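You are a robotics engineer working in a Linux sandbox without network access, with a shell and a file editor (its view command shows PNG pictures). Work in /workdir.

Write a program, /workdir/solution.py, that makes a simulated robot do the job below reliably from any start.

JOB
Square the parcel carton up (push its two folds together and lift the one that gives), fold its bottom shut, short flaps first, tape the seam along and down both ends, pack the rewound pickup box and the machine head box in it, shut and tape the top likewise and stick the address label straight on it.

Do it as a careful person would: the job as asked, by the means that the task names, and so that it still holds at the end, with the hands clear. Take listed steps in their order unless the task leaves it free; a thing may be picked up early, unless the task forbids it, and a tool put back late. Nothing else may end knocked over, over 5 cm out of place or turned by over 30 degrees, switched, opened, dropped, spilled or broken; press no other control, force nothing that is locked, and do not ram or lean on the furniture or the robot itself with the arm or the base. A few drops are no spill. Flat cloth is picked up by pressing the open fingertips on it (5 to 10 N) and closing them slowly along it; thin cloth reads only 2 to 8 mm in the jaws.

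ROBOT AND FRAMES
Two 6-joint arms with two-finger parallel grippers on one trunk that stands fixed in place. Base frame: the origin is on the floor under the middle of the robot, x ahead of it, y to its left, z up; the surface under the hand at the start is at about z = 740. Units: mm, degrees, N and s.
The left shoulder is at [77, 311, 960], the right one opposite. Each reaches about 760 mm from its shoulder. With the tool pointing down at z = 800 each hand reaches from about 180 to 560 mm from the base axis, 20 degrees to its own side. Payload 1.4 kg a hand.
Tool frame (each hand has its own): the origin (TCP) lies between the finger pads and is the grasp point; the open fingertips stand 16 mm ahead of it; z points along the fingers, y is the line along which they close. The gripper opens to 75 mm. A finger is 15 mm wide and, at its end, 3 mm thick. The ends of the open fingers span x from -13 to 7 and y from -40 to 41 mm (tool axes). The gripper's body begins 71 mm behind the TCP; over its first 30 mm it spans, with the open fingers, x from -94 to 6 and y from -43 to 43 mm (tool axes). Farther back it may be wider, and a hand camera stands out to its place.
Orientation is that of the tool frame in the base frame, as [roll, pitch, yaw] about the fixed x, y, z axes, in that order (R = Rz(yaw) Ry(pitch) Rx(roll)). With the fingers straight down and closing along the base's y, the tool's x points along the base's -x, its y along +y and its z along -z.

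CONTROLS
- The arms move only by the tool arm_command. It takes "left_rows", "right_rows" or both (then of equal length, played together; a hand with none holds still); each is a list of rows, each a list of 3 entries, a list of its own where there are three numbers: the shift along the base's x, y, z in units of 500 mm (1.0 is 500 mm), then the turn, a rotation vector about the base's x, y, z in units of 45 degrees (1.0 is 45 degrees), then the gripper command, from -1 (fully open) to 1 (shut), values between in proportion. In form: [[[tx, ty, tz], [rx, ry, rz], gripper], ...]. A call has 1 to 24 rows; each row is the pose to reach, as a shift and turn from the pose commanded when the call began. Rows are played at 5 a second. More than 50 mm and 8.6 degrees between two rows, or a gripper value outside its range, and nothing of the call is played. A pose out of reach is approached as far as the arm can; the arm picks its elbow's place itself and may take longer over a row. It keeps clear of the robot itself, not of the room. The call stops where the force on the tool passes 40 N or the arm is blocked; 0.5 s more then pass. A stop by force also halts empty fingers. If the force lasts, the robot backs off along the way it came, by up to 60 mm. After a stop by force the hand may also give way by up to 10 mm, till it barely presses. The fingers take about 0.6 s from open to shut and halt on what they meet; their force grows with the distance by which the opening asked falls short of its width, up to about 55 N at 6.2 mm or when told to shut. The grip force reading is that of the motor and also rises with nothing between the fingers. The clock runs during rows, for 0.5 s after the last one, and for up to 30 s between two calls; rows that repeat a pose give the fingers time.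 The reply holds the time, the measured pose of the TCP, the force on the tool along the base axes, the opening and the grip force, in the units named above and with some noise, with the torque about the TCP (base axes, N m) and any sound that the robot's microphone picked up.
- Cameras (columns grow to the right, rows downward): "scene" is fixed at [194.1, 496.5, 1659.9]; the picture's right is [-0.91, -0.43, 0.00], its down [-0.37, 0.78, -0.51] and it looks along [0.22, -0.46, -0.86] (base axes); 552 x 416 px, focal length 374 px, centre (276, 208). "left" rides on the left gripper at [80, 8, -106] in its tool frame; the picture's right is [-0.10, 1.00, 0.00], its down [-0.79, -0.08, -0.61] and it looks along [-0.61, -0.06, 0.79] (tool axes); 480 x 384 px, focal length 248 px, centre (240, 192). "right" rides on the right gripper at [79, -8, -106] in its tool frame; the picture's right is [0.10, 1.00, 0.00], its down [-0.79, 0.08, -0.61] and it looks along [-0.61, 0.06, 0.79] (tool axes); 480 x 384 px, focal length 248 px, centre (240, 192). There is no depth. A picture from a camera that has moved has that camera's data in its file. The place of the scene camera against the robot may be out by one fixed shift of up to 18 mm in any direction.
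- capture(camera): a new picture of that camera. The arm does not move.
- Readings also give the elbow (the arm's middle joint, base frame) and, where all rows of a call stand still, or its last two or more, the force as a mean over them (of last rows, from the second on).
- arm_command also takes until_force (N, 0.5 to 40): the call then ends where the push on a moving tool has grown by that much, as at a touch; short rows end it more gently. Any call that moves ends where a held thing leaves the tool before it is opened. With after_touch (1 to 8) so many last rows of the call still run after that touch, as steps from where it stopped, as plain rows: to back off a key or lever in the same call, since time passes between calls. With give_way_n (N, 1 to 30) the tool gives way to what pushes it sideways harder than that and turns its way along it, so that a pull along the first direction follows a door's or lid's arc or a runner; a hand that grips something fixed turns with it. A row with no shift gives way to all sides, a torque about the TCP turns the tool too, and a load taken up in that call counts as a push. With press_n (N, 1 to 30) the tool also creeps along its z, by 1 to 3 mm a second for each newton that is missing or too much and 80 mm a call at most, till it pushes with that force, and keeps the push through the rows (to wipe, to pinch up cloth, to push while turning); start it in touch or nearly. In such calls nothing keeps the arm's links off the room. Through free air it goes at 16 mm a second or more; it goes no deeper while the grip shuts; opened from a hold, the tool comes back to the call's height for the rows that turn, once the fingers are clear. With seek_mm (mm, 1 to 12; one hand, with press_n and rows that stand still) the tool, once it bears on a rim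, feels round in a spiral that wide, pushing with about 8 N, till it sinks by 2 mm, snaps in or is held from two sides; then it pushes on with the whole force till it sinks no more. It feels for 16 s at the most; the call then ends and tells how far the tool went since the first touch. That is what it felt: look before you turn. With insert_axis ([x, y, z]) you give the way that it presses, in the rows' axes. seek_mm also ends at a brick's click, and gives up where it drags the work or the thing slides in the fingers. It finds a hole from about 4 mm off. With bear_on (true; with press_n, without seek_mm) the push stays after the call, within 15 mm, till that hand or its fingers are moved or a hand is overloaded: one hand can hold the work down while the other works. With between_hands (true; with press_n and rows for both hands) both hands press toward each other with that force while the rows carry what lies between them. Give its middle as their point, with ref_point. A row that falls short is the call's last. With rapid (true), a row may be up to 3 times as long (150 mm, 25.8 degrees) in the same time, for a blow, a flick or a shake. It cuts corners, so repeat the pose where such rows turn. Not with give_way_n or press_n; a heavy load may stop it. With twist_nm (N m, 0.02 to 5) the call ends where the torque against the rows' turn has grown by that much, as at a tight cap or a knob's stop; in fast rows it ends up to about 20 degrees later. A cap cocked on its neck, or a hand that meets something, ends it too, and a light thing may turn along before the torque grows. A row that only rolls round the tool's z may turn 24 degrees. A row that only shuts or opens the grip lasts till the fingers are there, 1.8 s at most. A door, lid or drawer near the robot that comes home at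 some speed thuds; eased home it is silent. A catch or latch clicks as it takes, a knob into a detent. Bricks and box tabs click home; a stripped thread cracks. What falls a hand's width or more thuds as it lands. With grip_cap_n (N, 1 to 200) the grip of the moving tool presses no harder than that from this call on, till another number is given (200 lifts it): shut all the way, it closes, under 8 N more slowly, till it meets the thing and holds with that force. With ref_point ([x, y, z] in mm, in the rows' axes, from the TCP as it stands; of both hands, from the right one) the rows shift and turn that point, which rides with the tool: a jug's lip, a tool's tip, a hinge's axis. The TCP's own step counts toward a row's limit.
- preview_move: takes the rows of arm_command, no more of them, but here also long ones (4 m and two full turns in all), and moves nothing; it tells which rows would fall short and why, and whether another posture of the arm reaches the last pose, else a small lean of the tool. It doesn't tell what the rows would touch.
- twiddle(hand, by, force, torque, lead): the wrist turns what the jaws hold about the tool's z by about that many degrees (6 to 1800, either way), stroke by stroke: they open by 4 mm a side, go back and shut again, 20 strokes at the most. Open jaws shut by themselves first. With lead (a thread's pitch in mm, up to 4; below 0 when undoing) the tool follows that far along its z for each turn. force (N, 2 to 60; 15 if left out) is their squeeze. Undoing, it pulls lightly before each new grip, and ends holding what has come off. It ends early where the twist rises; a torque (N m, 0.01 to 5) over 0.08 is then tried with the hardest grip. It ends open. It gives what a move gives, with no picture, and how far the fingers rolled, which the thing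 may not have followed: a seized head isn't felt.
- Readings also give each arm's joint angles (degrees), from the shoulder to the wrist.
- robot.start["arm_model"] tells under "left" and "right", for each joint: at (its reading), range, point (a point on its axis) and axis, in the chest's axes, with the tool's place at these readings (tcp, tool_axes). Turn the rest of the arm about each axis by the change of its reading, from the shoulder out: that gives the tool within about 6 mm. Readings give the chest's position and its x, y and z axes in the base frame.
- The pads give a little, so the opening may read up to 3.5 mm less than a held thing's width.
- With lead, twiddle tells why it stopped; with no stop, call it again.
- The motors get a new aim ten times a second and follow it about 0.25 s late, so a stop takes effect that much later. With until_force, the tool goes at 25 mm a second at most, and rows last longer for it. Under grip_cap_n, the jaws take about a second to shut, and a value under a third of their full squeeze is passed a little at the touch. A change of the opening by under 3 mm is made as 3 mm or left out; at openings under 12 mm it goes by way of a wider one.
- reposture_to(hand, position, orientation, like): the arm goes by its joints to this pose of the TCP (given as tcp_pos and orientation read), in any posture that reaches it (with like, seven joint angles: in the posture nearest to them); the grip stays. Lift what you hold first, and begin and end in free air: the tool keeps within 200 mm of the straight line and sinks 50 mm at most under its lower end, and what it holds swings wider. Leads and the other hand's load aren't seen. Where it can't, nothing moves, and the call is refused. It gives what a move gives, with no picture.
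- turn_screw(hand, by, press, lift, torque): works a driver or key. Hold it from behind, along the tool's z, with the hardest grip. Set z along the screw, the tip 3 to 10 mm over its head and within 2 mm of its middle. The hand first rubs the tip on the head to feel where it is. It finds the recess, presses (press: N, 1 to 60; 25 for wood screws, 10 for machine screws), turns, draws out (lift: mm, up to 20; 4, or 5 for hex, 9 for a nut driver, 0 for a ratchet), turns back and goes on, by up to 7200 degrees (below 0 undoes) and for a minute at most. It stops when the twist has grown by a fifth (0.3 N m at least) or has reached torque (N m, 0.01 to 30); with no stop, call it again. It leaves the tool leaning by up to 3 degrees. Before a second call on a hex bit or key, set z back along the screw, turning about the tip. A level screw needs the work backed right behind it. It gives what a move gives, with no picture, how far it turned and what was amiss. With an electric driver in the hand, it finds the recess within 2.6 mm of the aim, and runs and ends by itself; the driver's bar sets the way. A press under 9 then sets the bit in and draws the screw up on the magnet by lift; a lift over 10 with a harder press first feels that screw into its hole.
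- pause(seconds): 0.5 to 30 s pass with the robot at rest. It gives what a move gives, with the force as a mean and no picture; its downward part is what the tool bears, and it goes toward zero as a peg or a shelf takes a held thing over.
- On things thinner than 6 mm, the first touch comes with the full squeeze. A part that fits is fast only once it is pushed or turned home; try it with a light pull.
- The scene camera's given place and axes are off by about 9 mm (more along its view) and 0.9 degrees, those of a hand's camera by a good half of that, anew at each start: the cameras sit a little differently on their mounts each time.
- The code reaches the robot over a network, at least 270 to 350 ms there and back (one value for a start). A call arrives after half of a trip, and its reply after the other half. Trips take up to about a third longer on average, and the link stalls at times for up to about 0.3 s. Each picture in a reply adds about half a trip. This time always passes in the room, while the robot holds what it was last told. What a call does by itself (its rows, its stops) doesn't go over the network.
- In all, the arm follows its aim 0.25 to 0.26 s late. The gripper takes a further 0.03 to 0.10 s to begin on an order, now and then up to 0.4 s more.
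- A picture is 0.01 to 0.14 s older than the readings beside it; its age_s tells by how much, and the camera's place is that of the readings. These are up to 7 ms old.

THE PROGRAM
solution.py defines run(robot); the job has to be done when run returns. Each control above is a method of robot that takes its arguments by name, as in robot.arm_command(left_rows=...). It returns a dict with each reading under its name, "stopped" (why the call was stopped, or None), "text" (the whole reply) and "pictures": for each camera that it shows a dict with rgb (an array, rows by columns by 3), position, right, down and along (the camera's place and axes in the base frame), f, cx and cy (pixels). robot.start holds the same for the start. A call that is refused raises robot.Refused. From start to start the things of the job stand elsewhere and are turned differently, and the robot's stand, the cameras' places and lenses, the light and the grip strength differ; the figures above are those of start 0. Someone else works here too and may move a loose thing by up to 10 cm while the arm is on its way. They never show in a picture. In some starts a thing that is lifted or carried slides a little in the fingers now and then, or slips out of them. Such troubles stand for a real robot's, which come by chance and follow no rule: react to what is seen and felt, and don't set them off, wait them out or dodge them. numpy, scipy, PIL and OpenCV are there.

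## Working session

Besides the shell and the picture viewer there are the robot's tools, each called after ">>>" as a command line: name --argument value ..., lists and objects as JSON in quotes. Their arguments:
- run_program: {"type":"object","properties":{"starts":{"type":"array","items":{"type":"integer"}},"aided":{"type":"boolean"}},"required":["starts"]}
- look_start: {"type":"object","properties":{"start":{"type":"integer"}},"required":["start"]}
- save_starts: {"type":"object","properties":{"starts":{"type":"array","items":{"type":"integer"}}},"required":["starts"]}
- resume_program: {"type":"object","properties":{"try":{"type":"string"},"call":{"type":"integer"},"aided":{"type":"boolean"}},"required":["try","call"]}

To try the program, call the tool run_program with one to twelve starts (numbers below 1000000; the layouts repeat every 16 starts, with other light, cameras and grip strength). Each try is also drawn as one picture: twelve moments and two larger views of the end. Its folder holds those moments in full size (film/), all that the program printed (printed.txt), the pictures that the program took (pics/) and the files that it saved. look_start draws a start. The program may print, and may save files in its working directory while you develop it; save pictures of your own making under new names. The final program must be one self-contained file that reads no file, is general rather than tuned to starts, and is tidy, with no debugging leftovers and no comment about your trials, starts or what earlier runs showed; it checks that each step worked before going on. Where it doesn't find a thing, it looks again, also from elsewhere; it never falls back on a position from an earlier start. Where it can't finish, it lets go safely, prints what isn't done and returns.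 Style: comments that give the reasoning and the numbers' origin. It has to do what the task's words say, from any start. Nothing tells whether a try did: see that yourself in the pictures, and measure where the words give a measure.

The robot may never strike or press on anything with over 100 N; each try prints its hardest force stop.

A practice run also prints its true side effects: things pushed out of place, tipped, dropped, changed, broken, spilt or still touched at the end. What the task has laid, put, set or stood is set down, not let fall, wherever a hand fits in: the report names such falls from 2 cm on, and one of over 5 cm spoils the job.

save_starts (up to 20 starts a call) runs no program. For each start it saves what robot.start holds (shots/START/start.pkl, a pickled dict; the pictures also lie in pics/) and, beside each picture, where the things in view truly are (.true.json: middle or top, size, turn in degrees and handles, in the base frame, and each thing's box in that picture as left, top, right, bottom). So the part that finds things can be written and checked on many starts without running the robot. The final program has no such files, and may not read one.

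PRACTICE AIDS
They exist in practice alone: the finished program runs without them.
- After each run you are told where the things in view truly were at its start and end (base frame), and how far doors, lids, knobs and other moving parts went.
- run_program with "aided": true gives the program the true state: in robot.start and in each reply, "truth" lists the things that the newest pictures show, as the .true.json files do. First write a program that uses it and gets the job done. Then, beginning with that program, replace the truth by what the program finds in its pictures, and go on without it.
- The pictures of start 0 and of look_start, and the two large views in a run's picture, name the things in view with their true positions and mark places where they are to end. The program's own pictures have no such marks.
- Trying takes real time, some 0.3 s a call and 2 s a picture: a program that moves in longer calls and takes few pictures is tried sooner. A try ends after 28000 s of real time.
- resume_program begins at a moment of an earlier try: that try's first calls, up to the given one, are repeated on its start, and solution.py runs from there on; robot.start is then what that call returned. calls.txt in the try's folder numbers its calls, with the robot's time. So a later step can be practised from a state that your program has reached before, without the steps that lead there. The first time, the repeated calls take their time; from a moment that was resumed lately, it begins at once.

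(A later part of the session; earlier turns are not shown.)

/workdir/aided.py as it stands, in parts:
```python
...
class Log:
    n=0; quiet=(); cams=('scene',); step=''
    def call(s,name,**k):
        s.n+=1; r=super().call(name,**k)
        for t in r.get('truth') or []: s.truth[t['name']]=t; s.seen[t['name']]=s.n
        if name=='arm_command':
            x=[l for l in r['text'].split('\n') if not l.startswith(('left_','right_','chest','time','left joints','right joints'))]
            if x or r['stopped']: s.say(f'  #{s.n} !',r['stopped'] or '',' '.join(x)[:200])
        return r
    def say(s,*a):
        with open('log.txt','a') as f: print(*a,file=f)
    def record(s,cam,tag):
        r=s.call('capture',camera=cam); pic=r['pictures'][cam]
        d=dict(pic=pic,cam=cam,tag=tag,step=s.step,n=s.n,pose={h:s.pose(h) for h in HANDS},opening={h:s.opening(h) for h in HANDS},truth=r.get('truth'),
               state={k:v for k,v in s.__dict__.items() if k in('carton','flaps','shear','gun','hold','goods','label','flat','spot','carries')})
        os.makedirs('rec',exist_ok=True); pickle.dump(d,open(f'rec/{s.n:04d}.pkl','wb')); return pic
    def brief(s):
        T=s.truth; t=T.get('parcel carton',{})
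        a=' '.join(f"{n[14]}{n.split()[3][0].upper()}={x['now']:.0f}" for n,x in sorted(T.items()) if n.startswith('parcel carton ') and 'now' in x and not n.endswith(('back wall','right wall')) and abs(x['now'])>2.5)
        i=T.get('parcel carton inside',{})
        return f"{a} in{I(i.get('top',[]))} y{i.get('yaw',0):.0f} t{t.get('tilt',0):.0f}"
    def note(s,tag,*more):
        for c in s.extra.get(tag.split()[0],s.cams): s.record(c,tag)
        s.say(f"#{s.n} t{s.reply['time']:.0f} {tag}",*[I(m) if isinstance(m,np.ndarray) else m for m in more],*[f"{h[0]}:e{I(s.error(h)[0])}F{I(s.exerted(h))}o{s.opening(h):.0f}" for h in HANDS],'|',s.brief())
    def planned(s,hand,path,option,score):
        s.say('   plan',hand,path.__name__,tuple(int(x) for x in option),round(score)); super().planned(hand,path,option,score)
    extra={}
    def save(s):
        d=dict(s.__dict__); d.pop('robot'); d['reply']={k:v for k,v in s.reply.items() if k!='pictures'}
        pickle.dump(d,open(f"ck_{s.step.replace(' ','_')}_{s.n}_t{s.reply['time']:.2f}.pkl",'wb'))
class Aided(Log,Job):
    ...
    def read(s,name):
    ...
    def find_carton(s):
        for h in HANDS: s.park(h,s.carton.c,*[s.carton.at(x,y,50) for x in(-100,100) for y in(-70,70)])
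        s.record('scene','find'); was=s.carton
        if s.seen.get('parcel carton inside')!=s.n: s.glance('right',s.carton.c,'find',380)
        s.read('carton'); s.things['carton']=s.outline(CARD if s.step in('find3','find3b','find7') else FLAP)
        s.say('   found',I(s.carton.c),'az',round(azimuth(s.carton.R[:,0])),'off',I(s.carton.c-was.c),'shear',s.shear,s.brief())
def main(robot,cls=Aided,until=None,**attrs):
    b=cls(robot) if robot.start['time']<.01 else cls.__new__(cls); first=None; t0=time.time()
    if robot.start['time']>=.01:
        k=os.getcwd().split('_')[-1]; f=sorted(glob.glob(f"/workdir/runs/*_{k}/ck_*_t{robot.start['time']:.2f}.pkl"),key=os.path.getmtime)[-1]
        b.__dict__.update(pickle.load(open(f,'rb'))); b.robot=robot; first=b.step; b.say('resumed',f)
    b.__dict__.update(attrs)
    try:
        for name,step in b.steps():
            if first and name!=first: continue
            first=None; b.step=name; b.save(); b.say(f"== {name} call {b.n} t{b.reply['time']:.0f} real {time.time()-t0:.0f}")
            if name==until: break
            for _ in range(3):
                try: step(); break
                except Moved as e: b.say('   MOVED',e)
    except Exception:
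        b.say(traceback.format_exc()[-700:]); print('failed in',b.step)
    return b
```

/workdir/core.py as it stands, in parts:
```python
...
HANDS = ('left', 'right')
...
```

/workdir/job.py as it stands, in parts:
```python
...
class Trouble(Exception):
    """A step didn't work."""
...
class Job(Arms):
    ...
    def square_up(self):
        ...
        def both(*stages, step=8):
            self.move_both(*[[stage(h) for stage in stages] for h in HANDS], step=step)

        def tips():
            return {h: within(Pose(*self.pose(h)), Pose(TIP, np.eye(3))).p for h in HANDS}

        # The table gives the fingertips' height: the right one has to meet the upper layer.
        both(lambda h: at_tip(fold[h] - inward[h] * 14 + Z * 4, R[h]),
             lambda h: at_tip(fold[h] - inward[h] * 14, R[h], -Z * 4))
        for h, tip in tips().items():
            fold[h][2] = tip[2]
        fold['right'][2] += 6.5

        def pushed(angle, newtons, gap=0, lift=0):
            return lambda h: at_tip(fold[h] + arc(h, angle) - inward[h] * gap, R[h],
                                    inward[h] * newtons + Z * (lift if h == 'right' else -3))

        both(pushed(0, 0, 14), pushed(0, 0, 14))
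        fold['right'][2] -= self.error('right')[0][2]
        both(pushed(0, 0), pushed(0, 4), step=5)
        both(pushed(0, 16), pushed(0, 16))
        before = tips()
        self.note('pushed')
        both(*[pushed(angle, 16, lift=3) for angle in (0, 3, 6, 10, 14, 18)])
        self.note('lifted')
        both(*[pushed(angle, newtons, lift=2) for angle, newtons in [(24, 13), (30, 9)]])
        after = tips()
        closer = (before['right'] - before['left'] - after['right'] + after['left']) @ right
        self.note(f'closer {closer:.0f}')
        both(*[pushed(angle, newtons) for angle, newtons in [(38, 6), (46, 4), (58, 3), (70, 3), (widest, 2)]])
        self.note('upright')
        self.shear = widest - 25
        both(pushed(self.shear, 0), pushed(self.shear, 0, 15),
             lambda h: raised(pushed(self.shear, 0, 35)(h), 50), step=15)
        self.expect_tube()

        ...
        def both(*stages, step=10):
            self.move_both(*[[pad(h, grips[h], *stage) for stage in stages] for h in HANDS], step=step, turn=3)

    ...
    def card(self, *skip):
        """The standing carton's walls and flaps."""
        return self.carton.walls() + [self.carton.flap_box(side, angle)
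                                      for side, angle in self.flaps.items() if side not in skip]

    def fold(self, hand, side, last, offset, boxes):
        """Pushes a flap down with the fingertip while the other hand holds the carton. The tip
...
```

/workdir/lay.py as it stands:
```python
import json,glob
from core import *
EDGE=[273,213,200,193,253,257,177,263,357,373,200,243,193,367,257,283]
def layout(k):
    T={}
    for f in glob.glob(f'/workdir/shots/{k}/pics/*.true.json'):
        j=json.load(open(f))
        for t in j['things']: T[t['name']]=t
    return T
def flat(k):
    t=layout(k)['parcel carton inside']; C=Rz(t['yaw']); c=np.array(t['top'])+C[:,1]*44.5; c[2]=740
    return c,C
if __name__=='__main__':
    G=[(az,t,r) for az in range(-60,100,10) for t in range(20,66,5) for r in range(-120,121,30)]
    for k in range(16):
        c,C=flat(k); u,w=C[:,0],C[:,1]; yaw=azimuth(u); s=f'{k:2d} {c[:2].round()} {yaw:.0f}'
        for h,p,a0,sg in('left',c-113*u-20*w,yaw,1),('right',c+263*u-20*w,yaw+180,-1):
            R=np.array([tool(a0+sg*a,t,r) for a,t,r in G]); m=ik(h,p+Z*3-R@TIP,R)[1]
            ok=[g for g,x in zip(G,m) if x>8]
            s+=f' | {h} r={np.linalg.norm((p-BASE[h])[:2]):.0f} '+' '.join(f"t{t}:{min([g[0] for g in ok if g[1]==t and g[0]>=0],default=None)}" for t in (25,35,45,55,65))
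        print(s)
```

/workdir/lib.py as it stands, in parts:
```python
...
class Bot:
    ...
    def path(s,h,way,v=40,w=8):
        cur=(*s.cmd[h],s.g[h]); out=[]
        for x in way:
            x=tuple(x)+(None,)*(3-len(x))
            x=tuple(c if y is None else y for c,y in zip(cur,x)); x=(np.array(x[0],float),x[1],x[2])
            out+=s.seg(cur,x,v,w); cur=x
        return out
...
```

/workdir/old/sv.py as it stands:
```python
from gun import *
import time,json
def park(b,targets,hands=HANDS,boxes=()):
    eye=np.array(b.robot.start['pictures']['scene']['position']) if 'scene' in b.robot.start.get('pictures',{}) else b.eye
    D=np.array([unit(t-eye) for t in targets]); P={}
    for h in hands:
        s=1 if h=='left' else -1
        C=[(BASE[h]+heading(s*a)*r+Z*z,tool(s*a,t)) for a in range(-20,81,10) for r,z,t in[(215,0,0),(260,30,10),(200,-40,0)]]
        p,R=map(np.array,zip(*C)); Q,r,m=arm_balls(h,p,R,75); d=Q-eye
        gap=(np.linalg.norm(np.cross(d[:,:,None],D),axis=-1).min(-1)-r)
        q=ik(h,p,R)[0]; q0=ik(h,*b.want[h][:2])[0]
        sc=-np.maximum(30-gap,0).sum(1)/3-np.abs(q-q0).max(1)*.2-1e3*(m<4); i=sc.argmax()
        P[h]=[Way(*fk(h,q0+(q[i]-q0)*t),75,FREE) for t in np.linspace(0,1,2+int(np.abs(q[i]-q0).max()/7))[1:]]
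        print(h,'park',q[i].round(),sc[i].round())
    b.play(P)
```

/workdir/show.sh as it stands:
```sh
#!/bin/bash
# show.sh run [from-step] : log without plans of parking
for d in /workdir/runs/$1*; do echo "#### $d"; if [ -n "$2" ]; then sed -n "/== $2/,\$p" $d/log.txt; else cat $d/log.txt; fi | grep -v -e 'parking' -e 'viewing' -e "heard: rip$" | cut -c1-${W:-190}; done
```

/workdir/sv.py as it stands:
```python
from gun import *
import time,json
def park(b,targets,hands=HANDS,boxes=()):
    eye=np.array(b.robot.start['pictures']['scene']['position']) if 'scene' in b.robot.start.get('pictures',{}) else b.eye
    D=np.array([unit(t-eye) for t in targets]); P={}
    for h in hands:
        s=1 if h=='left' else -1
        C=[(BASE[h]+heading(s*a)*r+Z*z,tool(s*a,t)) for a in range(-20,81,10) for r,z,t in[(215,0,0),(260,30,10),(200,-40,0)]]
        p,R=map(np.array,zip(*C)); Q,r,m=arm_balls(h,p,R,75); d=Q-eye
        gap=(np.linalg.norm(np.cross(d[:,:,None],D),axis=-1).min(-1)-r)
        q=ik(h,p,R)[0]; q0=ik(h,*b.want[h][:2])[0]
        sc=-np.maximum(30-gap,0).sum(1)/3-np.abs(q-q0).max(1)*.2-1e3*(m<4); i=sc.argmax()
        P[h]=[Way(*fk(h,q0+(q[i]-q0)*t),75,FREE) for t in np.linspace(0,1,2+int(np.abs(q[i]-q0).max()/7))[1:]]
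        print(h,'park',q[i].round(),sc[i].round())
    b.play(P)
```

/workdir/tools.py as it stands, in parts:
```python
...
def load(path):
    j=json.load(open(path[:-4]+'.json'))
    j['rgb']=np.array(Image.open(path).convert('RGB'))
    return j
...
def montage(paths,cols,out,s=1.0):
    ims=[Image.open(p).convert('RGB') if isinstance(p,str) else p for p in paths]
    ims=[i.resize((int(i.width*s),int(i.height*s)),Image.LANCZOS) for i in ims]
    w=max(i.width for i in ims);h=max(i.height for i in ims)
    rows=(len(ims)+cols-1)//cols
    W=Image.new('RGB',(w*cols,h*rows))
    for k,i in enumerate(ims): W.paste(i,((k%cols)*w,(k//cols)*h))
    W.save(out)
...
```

>>> run_program --starts '[3,0]' --aided true

```text
start 3: the program ran to its end; ended at 88 s after 50 calls; force stops 0; side effects: none; picture: runs/063_start3/film.png
truly, at the start (base frame, mm): parcel carton middle [375.0, -42.0, 742.0], turned -99.0 degrees; rewound pickup box middle [441.0, 300.0, 772.0], turned 10.0 degrees; parcel carton inside top [331.0, -35.0, 818.0], turned -99.0 degrees; machine head box middle [458.0, 211.0, 769.0], turned 10.0 degrees; address label middle [602.0, 283.0, 827.0], turned -80.0 degrees; parcel carton front bottom flap middle [288.0, -28.0, 742.0], turned to 0.0 degrees (shut 90.0, open 0.0); parcel carton left bottom flap middle [297.0, 6.0, 748.0], turned to 0.0 degrees (shut 90.0, open 0.0); parcel carton left wall middle [381.0, -7.0, 748.0], turned to 2.0 degrees (shut 90.0, open 0.0); parcel carton back bottom flap middle [264.0, -176.0, 751.0], turned to 0.0 degrees (shut 90.0, open 0.0); parcel carton back wall middle [352.0, -190.0, 751.0], turned to 178.0 degrees (shut 90.0, open 0.0); parcel carton front top flap middle [463.0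, -56.0, 742.0], turned to 0.0 degrees (shut 90.0, open 0.0); parcel carton left top flap middle [465.0, -20.0, 748.0], turned to 0.0 degrees (shut 90.0, open 0.0); parcel carton back top flap middle [439.0, -204.0, 751.0], turned to 0.0 degrees (shut 90.0, open 0.0); olive work board middle [536.0, 271.0, 746.0], turned -80.0 degrees; label feeder middle [628.0, 288.0, 789.0], turned -80.0 degrees; red tape gun middle [434.0, -450.0, 769.0], turned -22.0 degrees
truly, at the end (base frame, mm): parcel carton middle [372.0, -59.0, 742.0], turned -98.0 degrees; rewound pickup box middle [441.0, 300.0, 772.0], turned 10.0 degrees; parcel carton inside top [328.0, -53.0, 818.0], turned -98.0 degrees; machine head box middle [458.0, 211.0, 769.0], turned 10.0 degrees; address label middle [602.0, 283.0, 827.0], turned -80.0 degrees; parcel carton back bottom flap middle [262.0, -195.0, 751.0], turned to 0.0 degrees (shut 90.0, open 0.0); parcel carton back wall middle [350.0, -208.0, 751.0], turned to 178.0 degrees (shut 90.0, open 0.0); parcel carton front bottom flap middle [284.0, -47.0, 742.0], turned to 0.0 degrees (shut 90.0, open 0.0); parcel carton left bottom flap middle [293.0, -12.0, 748.0], turned to 0.0 degrees (shut 90.0, open 0.0); parcel carton left wall middle [377.0, -25.0, 748.0], turned to 2.0 degrees (shut 90.0, open 0.0); parcel carton back top flap middle [438.0, -220.0, 751.0], turned to 0.0 degrees (shut 90.0, open 0.0); parcel carton front top flap middle [460.0, -72.0, 742.0], turned to 0.0 degrees (shut 90.0, open 0.0); parcel carton left top flap middle [461.0, -37.0, 748.0], turned to 0.0 degrees (shut 90.0, open 0.0); olive work board middle [536.0, 271.0, 746.0], turned -80.0 degrees; label feeder middle [628.0, 288.0, 789.0], turned -80.0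 degrees; red tape gun middle [434.0, -450.0, 769.0], turned -22.0 degrees
truly, parts that move: parcel carton front bottom flap turns from 90 (shut) to 0 (open) degrees: 0 at the start, 0 to 0 on the way, 0 at the end; parcel carton left bottom flap turns from 90 (shut) to 0 (open) degrees: 0 at the start, 0 to 0 on the way, 0 at the end; parcel carton left wall turns from 90 (shut) to 0 (open) degrees: 2 at the start, 2 to 2 on the way, 2 at the end; parcel carton back bottom flap turns from 90 (shut) to 0 (open) degrees: 0 at the start, 0 to 0 on the way, 0 at the end; parcel carton back wall turns from 90 (shut) to 0 (open) degrees: 178 at the start, 178 to 178 on the way, 178 at the end; parcel carton front top flap turns from 90 (shut) to 0 (open) degrees: 0 at the start, 0 to 0 on the way, 0 at the end; parcel carton left top flap turns from 90 (shut) to 0 (open) degrees: 0 at the start, 0 to 0 on the way, 0 at the end; parcel carton back top flap turns from 90 (shut) to 0 (open) degrees: 0 at the start, 0 to 0 on the way, 0 at the end
failed in stand1

start 0: the program ran to its end; ended at 92 s after 49 calls; force stops 1, the hardest at 40 N; side effects: none; picture: runs/063_start0/film.png
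truly, at the start (base frame, mm): rewound pickup box middle [609.0, 105.0, 772.0], turned -174.0 degrees; parcel carton inside top [478.0, -128.0, 818.0], turned -108.0 degrees; machine head box middle [600.0, 195.0, 769.0], turned -174.0 degrees; address label middle [450.0, 135.0, 827.0], turned 96.0 degrees; parcel carton back bottom flap middle [390.0, -257.0, 751.0], turned to 0.0 degrees (shut 90.0, open 0.0); parcel carton front bottom flap middle [436.0, -114.0, 742.0], turned to 0.0 degrees (shut 90.0, open 0.0); parcel carton left bottom flap middle [450.0, -82.0, 748.0], turned to 0.0 degrees (shut 90.0, open 0.0); parcel carton back wall middle [474.0, -284.0, 751.0], turned to 178.0 degrees (shut 90.0, open 0.0); parcel carton left wall middle [531.0, -108.0, 748.0], turned to 2.0 degrees (shut 90.0, open 0.0); label feeder middle [424.0, 132.0, 789.0], turned 96.0 degrees; parcel carton back top flap middle [559.0, -311.0, 751.0], turned to 0.0 degrees (shut 90.0, open 0.0); parcel carton front top flap middle [605.0, -169.0, 742.0], turned to 0.0 degrees (shut 90.0, open 0.0); parcel carton left top flap middle [612.0, -134.0, 748.0], turned to 0.0 degrees (shut 90.0, open 0.0); olive work board middle [517.0, 141.0, 746.0], turned 96.0 degrees
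truly, at the end (base frame, mm): rewound pickup box middle [609.0, 105.0, 772.0], turned -174.0 degrees; parcel carton inside top [483.0, -119.0, 818.0], turned -109.0 degrees; machine head box middle [600.0, 195.0, 769.0], turned -174.0 degrees; address label middle [450.0, 135.0, 827.0], turned 95.0 degrees; parcel carton back bottom flap middle [392.0, -246.0, 751.0], turned to 0.0 degrees (shut 90.0, open 0.0); parcel carton right bottom flap middle [384.0, -281.0, 744.0], turned to -0.0 degrees (shut 90.0, open 0.0); parcel carton back wall middle [476.0, -275.0, 751.0], turned to 178.0 degrees (shut 90.0, open 0.0); parcel carton front bottom flap middle [441.0, -105.0, 742.0], turned to 0.0 degrees (shut 90.0, open 0.0); parcel carton left bottom flap middle [456.0, -73.0, 748.0], turned to 0.0 degrees (shut 90.0, open 0.0); parcel carton back top flap middle [560.0, -304.0, 751.0], turned to 0.0 degrees (shut 90.0, open 0.0); parcel carton left wall middle [536.0, -100.0, 748.0], turned to 2.0 degrees (shut 90.0, open 0.0); parcel carton front top flap middle [609.0, -162.0, 742.0], turned to 0.0 degrees (shut 90.0, open 0.0); parcel carton left top flap middle [616.0, -128.0, 748.0], turned to 0.0 degrees (shut 90.0, open 0.0); label feeder middle [424.0, 132.0, 789.0], turned 95.0 degrees; red tape gun middle [528.0, -529.0, 769.0], turned 0.0 degrees; olive work board middle [517.0, 141.0, 746.0], turned 96.0 degrees
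truly, parts that move: parcel carton back bottom flap turns from 90 (shut) to 0 (open) degrees: 0 at the start, 0 to 0 on the way, 0 at the end; parcel carton front bottom flap turns from 90 (shut) to 0 (open) degrees: 0 at the start, 0 to 0 on the way, 0 at the end; parcel carton left bottom flap turns from 90 (shut) to 0 (open) degrees: 0 at the start, 0 to 0 on the way, 0 at the end; parcel carton back wall turns from 90 (shut) to 0 (open) degrees: 178 at the start, 178 to 178 on the way, 178 at the end; parcel carton left wall turns from 90 (shut) to 0 (open) degrees: 2 at the start, 2 to 2 on the way, 2 at the end; parcel carton back top flap turns from 90 (shut) to 0 (open) degrees: 0 at the start, 0 to 0 on the way, 0 at the end; parcel carton front top flap turns from 90 (shut) to 0 (open) degrees: 0 at the start, 0 to 0 on the way, 0 at the end; parcel carton left top flap turns from 90 (shut) to 0 (open) degrees: 0 at the start, 0 to 0 on the way, 0 at the end
failed in stand1
```

```bash
cd /workdir; ./show.sh 063 square | head -80
```

```text
#### /workdir/runs/063_start0
== square call 16 t29 real 32
   plan left pushing (18, -36, -90) 4
   plan right pushing (36, -6, 90) 24
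#28 t50 pushed l:e[-35 -45 2]F[0 -1 0]o0 r:e[2 52 20]F[-0 0 0]o0 |  in[483 -119 818] y-109 t0
#30 t53 lifted l:e[-35 -45 2]F[0 -1 0]o0 r:e[5 51 25]F[-0 -0 1]o0 |  in[483 -119 818] y-109 t0
#32 t55 closer 6 l:e[-39 -44 -2]F[0 -0 -1]o0 r:e[4 37 19]F[0 -0 0]o0 |  in[483 -119 818] y-109 t0
#34 t60 upright l:e[-20 -5 -13]F[1 -0 -1]o0 r:e[-0 7 0]F[-0 -1 1]o0 |  in[483 -119 818] y-109 t0
== find1 call 35 t63 real 71
   found [525 -133 818] az 71 off [5 8 0] shear 2.0  in[483 -119 818] y-109 t0
== stand1 call 41 t76 real 85
   plan right stand (0, 0, -1, 44, 8) 5
  #48 ! stopped in row 6 (right hand): the force on the tool passed its limit at 40 N (the readings are from after the stop); the commanded pose is now the measured one stops so far: 1, the 
py", line 107, in main
    try: step(); break
         ~~~~^^
  File "/workdir/job.py", line 338, in stand_up
    self.move('right', before, level, first._replace(opening=75), step=12)
    ~~~~~~~~~^^^^^^^^^^^^^^^^^^^^^^^^^^^^^^^^^^^^^^^^^^^^^^^^^^^^^^^^^^^^^
  File "/workdir/core.py", line 385, in move
    return self.play({hand: self.line(hand, ways, step, turn)}, **options)
           ~~~~~~~~~^^^^^^^^^^^^^^^^^^^^^^^^^^^^^^^^^^^^^^^^^^^^^^^^^^^^^^
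  File "/workdir/job.py", line 205, in play
    raise Trouble(stopped)
job.Trouble: stopped in row 6 (right hand): the force on the tool passed its limit at 40 N (the readings are from after the stop); the commanded pose is now the measured one

#### /workdir/runs/063_start3
== square call 15 t31 real 33
   plan left pushing (30, -6, -90) 22
   plan right pushing (24, 0, 90) 24
#28 t55 pushed l:e[-12 -51 24]F[-0 -1 -0]o0 r:e[-2 54 24]F[-0 -0 0]o0 |  in[328 -54 818] y-98 t0
#30 t58 lifted l:e[-13 -51 23]F[-0 -1 -0]o0 r:e[-3 52 24]F[0 -1 2]o0 |  in[328 -54 818] y-98 t0
#32 t60 closer -25 l:e[-6 -30 11]F[-0 0 -1]o0 r:e[1 33 17]F[0 0 -1]o0 |  in[328 -54 818] y-98 t0
#34 t66 upright l:e[-3 -10 1]F[0 1 -1]o0 r:e[2 6 3]F[0 0 -1]o0 |  in[328 -53 818] y-98 t0
== find1 call 35 t69 real 72
   found [372 -59 818] az 82 off [-3 -17 0] shear 2.0  in[328 -53 818] y-98 t0
== stand1 call 40 t78 real 81
   plan right stand (25, -15, -1, 20, 0) -2
  #49 !  right hand out of reach, approached as far as the arm can: row 19 (row 19: the arm would meet the robot's body; short by 3.0 mm and 1.0 degrees)
Traceback (most recent call last):
  File "/workdir/aided.py", line 107, in main
    try: step(); break
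         ~~~~^^
  File "/workdir/job.py", line 335, in stand_up
    self.go('right', stand(*option)[0])
    ~~~~~~~^^^^^^^^^^^^^^^^^^^^^^^^^^^^
  File "/workdir/job.py", line 200, in go
    self.play({hand: [Way(p, R, way.opening, FREE) for p, R in zip(*fk(hand, route))]})
    ~~~~~~~~~^^^^^^^^^^^^^^^^^^^^^^^^^^^^^^^^^^^^^^^^^^^^^^^^^^^^^^^^^^^^^^^^^^^^^^^^^^
  File "/workdir/job.py", line 205, in play
    raise Trouble(stopped)
job.Trouble: out of reach
```

```bash
cd /workdir; cat sq.py | head -80; cat runs/063_start3/calls.txt | sed -n 18,36p | cut -c1-150; ls runs/063_start3/rec
```

```text
from sv import *
SQ=[(al,th,sg) for al in (25,35,45,55,65) for th in range(0,360,15) for sg in (1,-1)]
def squeeze_grips(h,u,half,at,lo,hi,opening=56):
    """grips (carton axes) on the wall with outward normal u"""
    e1=Z; e2=np.cross(u,e1); R=[]
    for al,th,sg in SQ:
        e=e1*cos(th)+e2*sin(th); R.append(frame(-u*cos(al)+e*sin(al),sg*(e*cos(al)+u*sin(al))))
    R=np.array(R); corner=np.array([V(6 if s[2]<0 else -7,0,16) for s in SQ])
    p=at+u*half-np.einsum('gij,gj->gi',R,corner); P,r=hand_points(h,opening); Q=p[:,None]+P@np.swapaxes(R,1,2)
    d=box_distance(Q,Box((lo+hi)/2,np.eye(3),hi-lo))-r
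    return p,R,corner,d[:,P[:,2]<-30].min(1)>7
def best_squeeze(h,poses,u,half,at,lo,hi,boxes,opening=56):
    p,R,corner,free=squeeze_grips(h,u,half,at,lo,hi,opening)
    c=np.array([x[0] for x in poses]); C=np.array([x[1] for x in poses])
    Q,r,m=arm_balls(h,np.einsum('tjk,gk->gtj',C,p)+c,C[None]@R[:,None],opening)
    d=clearance(Q,r,boxes).min(1)
    sc=np.where(free,np.minimum(np.minimum(m.min(1),d/2),20)-np.array([s[0] for s in SQ])/10,-99); i=sc.argmax()
    return p[i],R[i],corner[i],(SQ[i],m.min(1)[i].round(),d[i].round())
LO,HI=V(-113.5,-78.5,-54),V(113.5,78.5,126.5)   # bottom shut, top flaps open; origin in the middle of the walls
def tumble(c0,C0,axis,turn,c1=None,n=13,yaw=0):
    corners=np.array(list(itertools.product(*zip(LO,HI)))); out=[]; mid=(LO+HI)/2
    m0=c0+C0@mid; m1=m0 if c1 is None else c1
    for t in np.linspace(0,1,n):
        k=np.clip((t-.1)/.8,0,1); C=Rz(yaw*k)@exp(axis*turn*k)@C0; c=m0+(m1-m0)*k-C@mid; c[2]=740-(corners@C.T)[:,2].min()+min(15,200*t,200*(1-t)); out.append((c,C))
    return out
def do_tumble(b,poses,N=7,at=V(0,0,0),skip=()):
    c0,C0=poses[0]; ul=X*np.sign(C0[1,0]); U={'left':ul,'right':-ul}; B=room(b,skip)
    G={h:best_squeeze(h,poses[::2],U[h],113.5,at,LO,HI,B) for h in U}; print({h:G[h][3] for h in G})
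    def W(h,P,d=0,N=N,dz=0,up=1):
        R=P[1]@G[h][1]; return Way(P[0]+P[1]@(G[h][0]+U[h]*d)+Z*dz,R,56,wrench(-N*P[1]@U[h]+Z*up,R@G[h][2]))
    def both(f,tag,**k):
        b.move_both(f('left'),f('right'),**k); b.cap('scene'); print(tag,*[f'{h[0]} e{b.error(h)[0]} F{b.exerted(h)}' for h in U],end=''); b.ang()
    CB=[Box(c0+C0@(LO+HI)/2,C0,HI-LO)]
    for h in U: w=W(h,poses[0],25,0); go(b,h,w.p,w.R,56,CB,skip=skip)
    both(lambda h:[W(h,poses[0],0,0,up=0),W(h,poses[0],up=0)],'bite',step=8); b.save('bite')
    both(lambda h:[W(h,P) for P in poses[1:4]],'lift',step=12)
    both(lambda h:[W(h,P) for P in poses[4:8]],'mid',step=12)
    both(lambda h:[W(h,P) for P in poses[8:]]+[W(h,poses[-1],dz=-4,up=0)],'down',step=12)
    both(lambda h:[W(h,poses[-1],0,0,-2,0),W(h,poses[-1],25,0,0,0)],'off',step=8)
def carton_pose(b):
    """middle of the walls, axes (z toward the top opening) from the truth"""
    T=b.truth; f=np.array(T['parcel carton']['centre'],float); k=np.array(T['parcel carton back wall']['centre'],float); c=(f+k)/2
    x=heading(T['parcel carton']['yaw']); ft=np.array(T['parcel carton front top flap']['pivot'],float)
    z=ft-f; z-=x*(z@x); z=unit(z); z=np.round(z) if abs(z[2])>.9 else unit(z*V(1,1,0))
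    return c,frame(z,x)
18 37.4 s preview_move
19 43.3 s arm_command
20 45.3 s arm_command
21 45.7 s capture
22 46.2 s capture
23 46.8 s capture
24 49.4 s arm_command
25 50.9 s arm_command
26 52.7 s arm_command
27 54.8 s arm_command
28 55.2 s capture
29 58.2 s arm_command
30 58.6 s capture
31 60.5 s arm_command
32 60.9 s capture
33 66.0 s arm_command
34 66.3 s capture
35 69.4 s arm_command
36 69.8 s preview_move
0005.pkl
0008.pkl
0012.pkl
0015.pkl
0021.pkl
0022.pkl
0023.pkl
0028.pkl
0030.pkl
0032.pkl
0034.pkl
0040.pkl
```

```bash
cd /workdir; ls old runs/012_start3 runs/063_start3/film; cat runs/012_start3/printed.txt | cut -c1-200 | head -50; python3 - <<'E'
import pickle,numpy as np
from PIL import Image
from tools import montage
ims=[]
for n in (22,23,28):
    d=pickle.load(open(f'runs/063_start3/rec/{n:04d}.pkl','rb')); ims.append(Image.fromarray(d['pic']['rgb']))
montage(ims,3,'v/a.png',.9)
E
```

```text
old:
core.py
dev.py
dry.py
ex.py
gun.py
job0.py
sq.py
sv.py

runs/012_start3:
calls.txt
film
film.png
pics
printed.txt
solution.py
state_open.pkl
state_pushed.pkl

runs/063_start3/film:
00_0s.png
01_9s.png
02_15s.png
03_31s.png
04_43s.png
05_46s.png
06_55s.png
07_59s.png
08_66s.png
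09_74s.png
10_78s.png
11_88s.png
  STOP stopped in row 5 (left hand): the force on the tool changed by as much as w
  STOP stopped in row 5 (right hand): the force on the tool changed by as much as 
0 [-0.2 18.5 10.6] [ -4.7 -16.1   6.5] [0. 6.] 2.0 751.0 [332.0, -35.0, 819.0]
== saved pushed call 18
0 [ 1.4 18.  10. ] [ -3.7 -14.6   3.4] [0.3 6.1] 2.0 751.0 [332.0, -35.0, 819.0]
1 [-4.3 17.6  8.2] [ -3.6 -15.4   2.6] [0.2 6.3] 2.0 751.0 [332.0, -35.0, 819.0]
2 [-0.3 16.3  8.2] [ -1.  -15.5  -1.2] [0.5 7.4] 2.0 751.0 [332.0, -35.0, 819.0]
3 [ 1.4 15.8  6.9] [ -2.  -15.8  -0.4] [0.7 8.2] 2.1 752.0 [333.0, -36.0, 819.0]
4 [-1.2 16.9  6.1] [  0.5 -18.4  -1.7] [ 0.8 10. ] 2.7 754.0 [333.0, -36.0, 819.0]
5 [ 0.6 15.5  4.6] [ -4.1 -14.3  -0.7] [ 1.1 13.2] 4.0 757.0 [334.0, -36.0, 819.0]
6 [ 0.3 16.6  6.9] [  0.6 -16.9  -0.8] [ 1.  18.5] 6.3 763.0 [335.0, -37.0, 819.0]
7 [-0.4 15.5  4.1] [ -1.5 -17.2   0.9] [ 1.2 21.9] 7.9 766.0 [337.0, -37.0, 819.0]
8 [-0.1 15.7  5.5] [ -0.5 -16.    0.4] [ 1.2 26.5] 9.7 771.0 [337.0, -37.0, 819.0]
9 [ 0.1 15.7  4. ] [ -1.6 -17.3   1.7] [ 1.3 30.8] 11.3 775.0 [337.0, -38.0, 819.0]
10 [-0.7 16.7  3.9] [ -2.  -16.4   1.5] [ 1.2 34.8] 12.9 779.0 [337.0, -37.0, 819.0]
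11 [-1.6 15.8  3.7] [ -2.  -16.8   2.2] [ 1.3 42.8] 16.1 787.0 [337.0, -38.0, 819.0]
#31 t40 l p [392.8  68.3 761.2] err [  8.   50.9 -23.5] [11.2 -0.2  4.2] F [-1.6 15.8  3.7] op 0.0 q [ 20  45 104  18  57  24]
#31 t40 r p [ 355.3 -298.1  797.5] err [ 12.1 -54.9 -26.9] [-14.6  -4.4   1.1] F [ -2.  -16.8   2.2] op 0.0 q [-17  34 114  39  55 -10]
== saved open call 31
```

View /workdir/v/a.png

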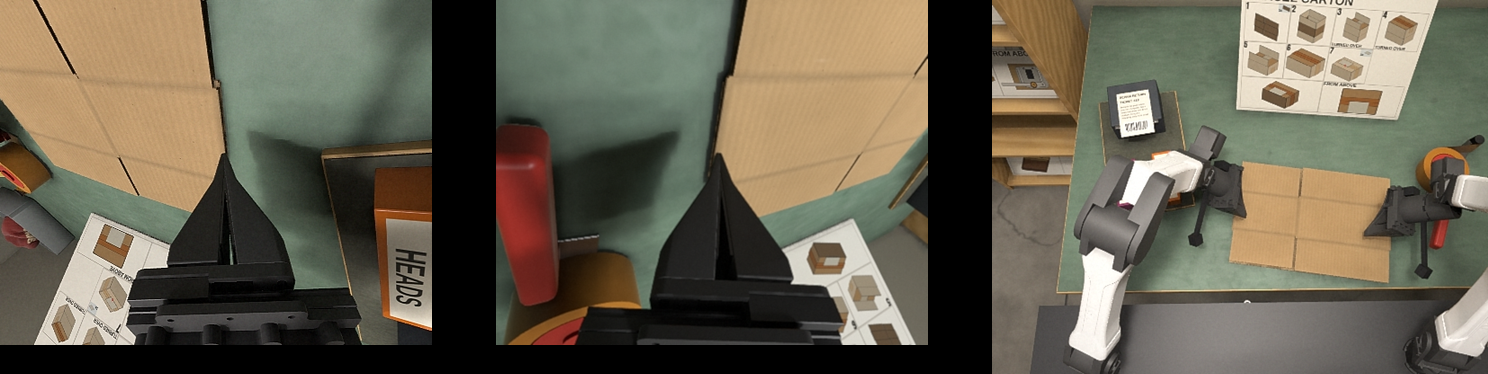

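```bash
cd /workdir; python3 - <<'E'
s=open('job.py').read()
a=s.index("        both(pushed(0, 0, 14), pushed(0, 0, 14))")
b=s.index("        self.note('pushed')")
s=s[:a]+'''        def width():
            return (tips()['right'] - tips()['left']) @ right

        def level():
            fold['right'][2] += .7 * (height - tips()['right'][2])

        # A push made before both tips touch would swing them up over the card.
        both(pushed(0, 0, 14), pushed(0, 0, 8), pushed(0, 0, 4))
        for _ in range(8):
            before = width()
            level()
            both(pushed(0, 0, -1), step=3)
            for h in HANDS:
                fold[h] += inward[h] * 5
            self.note(f'closing {before - width():.0f} {tips()["right"][2] - height:.1f}')
            if before - width() < 4:
                break
        for newtons in 3, 6, 10, 13, 16:
            level()
            for h, tip in tips().items():
                fold[h] += inward[h] * ((tip - fold[h]) @ inward[h] + 2)
            both(pushed(0, newtons), pushed(0, newtons))
            self.note(f'closing {before - width():.0f} {tips()["right"][2] - height:.1f}')
        before = width()
'''+s[b:]
s=s.replace("""        fold['right'][2] += 6.5
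""","""        height = fold['right'][2] = fold['right'][2] + 6.5
""")
s=s.replace("""        after = tips()
        closer = (before['right'] - before['left'] - after['right'] + after['left']) @ right
        self.note(f'closer {closer:.0f}')""","""        self.note(f'closer {before - width():.0f}')""")
open('job.py','w').write(s)
s=open('aided.py').read()
s=s.replace("    extra={}\n","    extra={'closing':(),'landing':(),'roll':()}\n")
s=s.replace("""s.shear,s.brief())
""","""s.shear,s.brief())
        if s.shear<40: raise Trouble('flat')
""")
open('aided.py','w').write(s)
E
grep -n "== square" runs/063_*/log.txt
```

```text
runs/063_start0/log.txt:8:== square call 16 t29 real 32
runs/063_start3/log.txt:8:== square call 15 t31 real 33
```

>>> resume_program --try "runs/063_start3" --call 15 --aided true

```text
start 3: the program crashed; ended at 32 s after 0 calls; force stops 0; side effects: none; picture: runs/064_start3/film.png
truly, at the start (base frame, mm): parcel carton middle [375.0, -42.0, 742.0], turned -99.0 degrees; rewound pickup box middle [441.0, 300.0, 772.0], turned 10.0 degrees; parcel carton inside top [331.0, -35.0, 818.0], turned -99.0 degrees; machine head box middle [458.0, 211.0, 769.0], turned 10.0 degrees; address label middle [602.0, 283.0, 827.0], turned -80.0 degrees; parcel carton front bottom flap middle [288.0, -28.0, 742.0], turned to 0.0 degrees (shut 90.0, open 0.0); parcel carton left bottom flap middle [297.0, 6.0, 748.0], turned to 0.0 degrees (shut 90.0, open 0.0); parcel carton left wall middle [381.0, -7.0, 748.0], turned to 2.0 degrees (shut 90.0, open 0.0); parcel carton back bottom flap middle [264.0, -176.0, 751.0], turned to 0.0 degrees (shut 90.0, open 0.0); parcel carton back wall middle [352.0, -190.0, 751.0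], turned to 178.0 degrees (shut 90.0, open 0.0); parcel carton front top flap middle [463.0, -56.0, 742.0], turned to 0.0 degrees (shut 90.0, open 0.0); parcel carton left top flap middle [465.0, -20.0, 748.0], turned to 0.0 degrees (shut 90.0, open 0.0); parcel carton back top flap middle [439.0, -204.0, 751.0], turned to 0.0 degrees (shut 90.0, open 0.0); olive work board middle [536.0, 271.0, 746.0], turned -80.0 degrees; label feeder middle [628.0, 288.0, 789.0], turned -80.0 degrees; red tape gun middle [434.0, -450.0, 769.0], turned -22.0 degrees
truly, at the end (base frame, mm): parcel carton middle [375.0, -42.0, 742.0], turned -99.0 degrees; rewound pickup box middle [441.0, 300.0, 772.0], turned 10.0 degrees; parcel carton inside top [331.0, -35.0, 818.0], turned -99.0 degrees; machine head box middle [458.0, 211.0, 769.0], turned 10.0 degrees; address label middle [602.0, 283.0, 827.0], turned -80.0 degrees; parcel carton back bottom flap middle [264.0, -176.0, 751.0], turned to 0.0 degrees (shut 90.0, open 0.0); parcel carton back wall middle [352.0, -190.0, 751.0], turned to 178.0 degrees (shut 90.0, open 0.0); parcel carton front bottom flap middle [288.0, -28.0, 742.0], turned to 0.0 degrees (shut 90.0, open 0.0); parcel carton left bottom flap middle [297.0, 6.0, 748.0], turned to 0.0 degrees (shut 90.0, open 0.0); olive work board middle [536.0, 271.0, 746.0], turned -80.0 degrees; label feeder middle [628.0, 288.0, 789.0], turned -80.0 degrees; parcel carton left wall middle [381.0, -7.0, 748.0], turned to 2.0 degrees (shut 90.0, open 0.0); parcel carton back top flap middle [439.0, -204.0, 751.0], turned to 0.0 degrees (shut 90.0, open 0.0); parcel carton front top flap middle [463.0, -56.0, 742.0], turned to 0.0 degrees (shut 90.0, open 0.0); parcel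 carton left top flap middle [465.0, -20.0, 748.0], turned to 0.0 degrees (shut 90.0, open 0.0); red tape gun middle [434.0, -450.0, 769.0], turned -22.0 degrees
truly, parts that move: parcel carton front bottom flap turns from 90 (shut) to 0 (open) degrees: 0 at the start, 0 to 0 on the way, 0 at the end; parcel carton left bottom flap turns from 90 (shut) to 0 (open) degrees: 0 at the start, 0 to 0 on the way, 0 at the end; parcel carton left wall turns from 90 (shut) to 0 (open) degrees: 2 at the start, 2 to 2 on the way, 2 at the end; parcel carton back bottom flap turns from 90 (shut) to 0 (open) degrees: 0 at the start, 0 to 0 on the way, 0 at the end; parcel carton back wall turns from 90 (shut) to 0 (open) degrees: 178 at the start, 178 to 178 on the way, 178 at the end; parcel carton front top flap turns from 90 (shut) to 0 (open) degrees: 0 at the start, 0 to 0 on the way, 0 at the end; parcel carton left top flap turns from 90 (shut) to 0 (open) degrees: 0 at the start, 0 to 0 on the way, 0 at the end; parcel carton back top flap turns from 90 (shut) to 0 (open) degrees: 0 at the start, 0 to 0 on the way, 0 at the end
Traceback (most recent call last):
  File "solution.py", line 4, in run
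    main(robot)
    ~~~~^^^^^^^
  File "/workdir/aided.py", line 99, in main
    k=os.getcwd().split('_')[-1]; f=sorted(glob.glob(f"/workdir/runs/*_{k}/ck_*_t{robot.start['time']:.2f}.pkl"),key=os.path.getmtime)[-1]
                                    ~~~~~~~~~~~~~~~~~~~~~~~~~~~~~~~~~~~~~~~~~~~~~~~~~~~~~~~~~~~~~~~~~~~~~~~~~~~~~~~~~~~~~~~~~~~~~~~~~~^^^^
IndexError: list index out of range
```

```bash
cd /workdir; ./show.sh 064 square | head -80
```

```text
#### /workdir/runs/064_start3sed: can't read /workdir/runs/064_start3/log.txt: No such file or directory
```

```bash
cd /workdir; ls runs/063_start3/*.pkl; sed -n 13,17p runs/063_start3/calls.txt; cat runs/064_start3/calls.txt | tail -3; ls runs/064_start3 runs/064_start3/pics
```

```text
runs/063_start3/ck_find1_35_t69.40.pkl
runs/063_start3/ck_spot_15_t31.30.pkl
runs/063_start3/ck_square_15_t31.30.pkl
runs/063_start3/ck_stand1_40_t77.50.pkl
runs/063_start3/ck_survey_0_t0.00.pkl
13 26.4 s preview_move
14 31.3 s arm_command
15 31.6 s capture
16 32.2 s preview_move
17 36.9 s arm_command
13 26.4 s preview_move
14 31.3 s arm_command
15 31.6 s capture
runs/064_start3:
calls.txt
film
film.png
pics
printed.txt
solution.py

runs/064_start3/pics:
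020_left.json
020_left.png
```

```bash
cd /workdir; python3 - <<'E'
s=open('aided.py').read()
s=s.replace("""f=sorted(glob.glob(f"/workdir/runs/*_{k}/ck_*_t{robot.start['time']:.2f}.pkl"),key=os.path.getmtime)[-1]""",
"""T=robot.start['time']; f=min(sorted(glob.glob(f"/workdir/runs/*_{k}/ck_*.pkl"),key=os.path.getmtime)[::-1],key=lambda f:round(abs(float(f.split('_t')[-1][:-4])-T),2))""")
s=s.replace("""s.n+=1; r=super().call(name,**k)
        for t""","""s.n+=1; r=super().call(name,**k); s.clock=r.get('time',s.clock)
        for t""")
s=s.replace("n=0; quiet=()","n=0; clock=0; quiet=()").replace("""_t{s.reply['time']:.2f}.pkl",'wb'))""","""_t{s.clock:.2f}.pkl",'wb'))""")
s=s.replace("if robot.start['time']<.01 else","if robot.start.get('time',1)<.01 else").replace("if robot.start['time']>=.01:","if robot.start.get('time',1)>=.01:")
open('aided.py','w').write(s)
E
cat runs/064_start3/printed.txt | tail -2
```

```text
                                    ~~~~~~~~~~~~~~~~~~~~~~~~~~~~~~~~~~~~~~~~~~~~~~~~~~~~~~~~~~~~~~~~~~~~~~~~~~~~~~~~~~~~~~~~~~~~~~~~~~^^^^
IndexError: list index out of range
```

>>> resume_program --try "runs/063_start3" --call 15 --aided true

```text
start 3: the program ran to its end; ended at 91 s after 35 calls; force stops 0; side effects: none; picture: runs/065_start3/film.png
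truly, at the start (base frame, mm): parcel carton middle [375.0, -42.0, 742.0], turned -99.0 degrees; rewound pickup box middle [441.0, 300.0, 772.0], turned 10.0 degrees; parcel carton inside top [331.0, -35.0, 818.0], turned -99.0 degrees; machine head box middle [458.0, 211.0, 769.0], turned 10.0 degrees; address label middle [602.0, 283.0, 827.0], turned -80.0 degrees; parcel carton front bottom flap middle [288.0, -28.0, 742.0], turned to 0.0 degrees (shut 90.0, open 0.0); parcel carton left bottom flap middle [297.0, 6.0, 748.0], turned to 0.0 degrees (shut 90.0, open 0.0); parcel carton left wall middle [381.0, -7.0, 748.0], turned to 2.0 degrees (shut 90.0, open 0.0); parcel carton back bottom flap middle [264.0, -176.0, 751.0], turned to 0.0 degrees (shut 90.0, open 0.0); parcel carton back wall middle [352.0, -190.0, 751.0], turned to 178.0 degrees (shut 90.0, open 0.0); parcel carton front top flap middle [463.0, -56.0, 742.0], turned to 0.0 degrees (shut 90.0, open 0.0); parcel carton left top flap middle [465.0, -20.0, 748.0], turned to 0.0 degrees (shut 90.0, open 0.0); parcel carton back top flap middle [439.0, -204.0, 751.0], turned to 0.0 degrees (shut 90.0, open 0.0); olive work board middle [536.0, 271.0, 746.0], turned -80.0 degrees; label feeder middle [628.0, 288.0, 789.0], turned -80.0 degrees; red tape gun middle [434.0, -450.0, 769.0], turned -22.0 degrees
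truly, at the end (base frame, mm): parcel carton middle [379.0, -18.0, 742.0], turned -100.0 degrees; rewound pickup box middle [441.0, 300.0, 772.0], turned 10.0 degrees; parcel carton inside top [335.0, -11.0, 818.0], turned -100.0 degrees; machine head box middle [458.0, 211.0, 769.0], turned 10.0 degrees; address label middle [602.0, 283.0, 827.0], turned -80.0 degrees; parcel carton back wall middle [359.0, -139.0, 832.0], turned to 144.9 degrees (shut 90.0, open 0.0); parcel carton back bottom flap middle [271.0, -124.0, 832.0], turned to 0.0 degrees (shut 90.0, open 0.0); parcel carton right wall middle [351.0, -188.0, 785.0], turned to 35.1 degrees (shut 90.0, open 0.0); parcel carton back top flap middle [447.0, -154.0, 832.0], turned to 0.0 degrees (shut 90.0, open 0.0); parcel carton right bottom flap middle [267.0, -174.0, 785.0], turned to -0.0 degrees (shut 90.0, open 0.0); parcel carton right top flap middle [434.0, -202.0, 785.0], turned to -0.0 degrees (shut 90.0, open 0.0); parcel carton left bottom flap middle [304.0, 45.0, 788.0], turned to 0.0 degrees (shut 90.0, open 0.0); olive work board middle [536.0, 271.0, 746.0], turned -80.0 degrees; red tape gun middle [434.0, -450.0, 769.0], turned -22.0 degrees; parcel carton left wall middle [388.0, 31.0, 788.0], turned to 35.1 degrees (shut 90.0, open 0.0); parcel carton front bottom flap middle [292.0, -3.0, 742.0], turned to 0.1 degrees (shut 90.0, open 0.0)
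truly, parts that move: parcel carton front bottom flap turns from 90 (shut) to 0 (open) degrees: 0 at the start, 0 to 0.1 on the way, 0.1 at the end; parcel carton left bottom flap turns from 90 (shut) to 0 (open) degrees: 0 at the start, 0 to 0 on the way, 0 at the end; parcel carton left wall turns from 90 (shut) to 0 (open) degrees: 2 at the start, 2 to 91.9 on the way, 35.1 at the end; parcel carton back bottom flap turns from 90 (shut) to 0 (open) degrees: 0 at the start, 0 to 0 on the way, 0 at the end; parcel carton back wall turns from 90 (shut) to 0 (open) degrees: 178 at the start, 88.1 to 178 on the way, 144.9 at the end; parcel carton front top flap turns from 90 (shut) to 0 (open) degrees: 0 at the start, 0 to 0 on the way, 0 at the end; parcel carton left top flap turns from 90 (shut) to 0 (open) degrees: 0 at the start, 0 to 0 on the way, 0 at the end; parcel carton back top flap turns from 90 (shut) to 0 (open) degrees: 0 at the start, 0 to 0 on the way, 0 at the end
failed in find1
```

```bash
cd /workdir; ./show.sh 065 square | head -80
```

```text
#### /workdir/runs/065_start3
== square call 15 t31 real 0
   plan left pushing (30, -6, -90) 22
   plan right pushing (24, 0, 90) 24
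#26 t52 closing 6 -0.4 l:e[1 11 1]F[-0 -4 -6]o0 r:e[-1 -1 -2]F[0 -0 1]o0 |  in[331 -35 818] y-99 t0
#27 t54 closing 5 0.9 l:e[2 16 1]F[-0 -5 -7]o0 r:e[-0 -2 -1]F[0 0 -0]o0 |  in[331 -35 818] y-99 t0
#28 t55 closing 6 0.2 l:e[3 20 1]F[-0 -7 -9]o0 r:e[-2 -1 -1]F[0 0 0]o0 |  in[333 -29 819] y-100 t0
#29 t56 closing 5 0.8 l:e[3 24 1]F[-0 -8 -10]o0 r:e[-2 -1 -0]F[0 1 -0]o0 |  in[334 -24 818] y-100 t0
#30 t57 closing 5 0.7 l:e[4 28 1]F[-0 -9 -11]o0 r:e[-1 -2 0]F[0 1 -1]o0 |  in[335 -20 818] y-100 t0
#31 t58 closing 4 -1.1 l:e[4 33 1]F[-0 -10 -12]o0 r:e[-0 -4 -1]F[0 1 -0]o0 |  in[335 -17 819] y-99 t0
#32 t60 closing 1 -2.0 l:e[5 37 1]F[-0 -12 -12]o0 r:e[-1 -8 -3]F[1 2 -0]o0 |  in[335 -16 818] y-99 t0
#33 t62 closing -1 -0.1 l:e[-0 4 1]F[-0 -5 -5]o0 r:e[1 -2 -2]F[0 3 1]o0 |  in[335 -16 819] y-99 t0
#34 t63 closing 0 0.8 l:e[-1 1 2]F[-1 -7 -4]o0 r:e[0 -1 -1]F[1 6 1]o0 |  in[335 -16 820] y-99 t0
#35 t65 closing 3 1.3 l:e[-1 1 2]F[-1 -11 -4]o0 r:e[3 -1 -0]F[1 10 -0]o0 |  in[336 -16 820] y-99 t0
#36 t66 closing 4 1.2 l:e[-1 1 2]F[-2 -14 -4]o0 r:e[4 -2 0]F[2 13 -1]o0 |  in[336 -16 820] y-99 t0
#37 t68 closing 6 0.7 l:e[-1 1 2]F[-2 -17 -5]o0 r:e[6 -2 1]F[2 16 -1]o0 |  in[337 -16 819] y-98 t0
#38 t68 pushed l:e[-1 1 2]F[-2 -17 -5]o0 r:e[6 -2 1]F[2 16 -1]o0 |  in[337 -16 819] y-98 t0
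#40 t71 lifted l:e[-1 1 2]F[-2 -17 -5]o0 r:e[9 1 8]F[2 16 -2]o0 | lW=23 in[337 -17 819] y-98 t0
#42 t73 closer 22 l:e[-1 3 2]F[-1 -11 -5]o0 r:e[9 1 8]F[1 10 -3]o0 | lW=35 in[337 -17 819] y-98 t0
#44 t79 upright l:e[-1 5 1]F[-0 -4 -5]o0 r:e[1 1 3]F[0 2 -1]o0 | lW=92 in[333 -19 820] y-100 t1
== find1 call 45 t82 real 61
   found [379 -19 818] az 80 off [4 23 0] shear 35.1 lW=35 in[335 -11 818] y-100 t0
Traceback (most recent call last):
  File "/workdir/aided.py", line 108, in main
    try: step(); break
         ~~~~^^
  File "/workdir/aided.py", line 95, in find_carton
    if s.shear<40: raise Trouble('flat')
                   ^^^^^^^^^^^^^^^^^^^^^
job.Trouble: flat
```

```bash
cd /workdir; ls runs/065_start3/film runs/065_start3/rec; tail -8 runs/065_start3/calls.txt; python3 - <<'E'
import pickle,numpy as np,glob
from PIL import Image
from tools import montage
f=sorted(glob.glob('runs/065_start3/film/*.png'))[-5:]
ims=[Image.open(x).convert('RGB') for x in f]
print(ims[0].size)
d=pickle.load(open(f'runs/065_start3/rec/0044.pkl','rb')); ims=[Image.fromarray(d['pic']['rgb'])]+ims
montage([i.resize((480,360)) for i in ims],3,'v/a.png',1)
E
```

```text
runs/065_start3/film:
00_31s.png
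01_37s.png
02_45s.png
03_51s.png
04_56s.png
05_68s.png
06_68s.png
07_74s.png
08_79s.png
09_79s.png
10_91s.png
11_91s.png

runs/065_start3/rec:
0021.pkl
0022.pkl
0023.pkl
0038.pkl
0040.pkl
0042.pkl
0044.pkl
0050.pkl
43 78.8 s arm_command
44 79.2 s capture
45 82.2 s arm_command
46 82.6 s preview_move
47 87.1 s arm_command
48 87.5 s preview_move
49 90.2 s arm_command
50 90.5 s capture
(640, 400)
```

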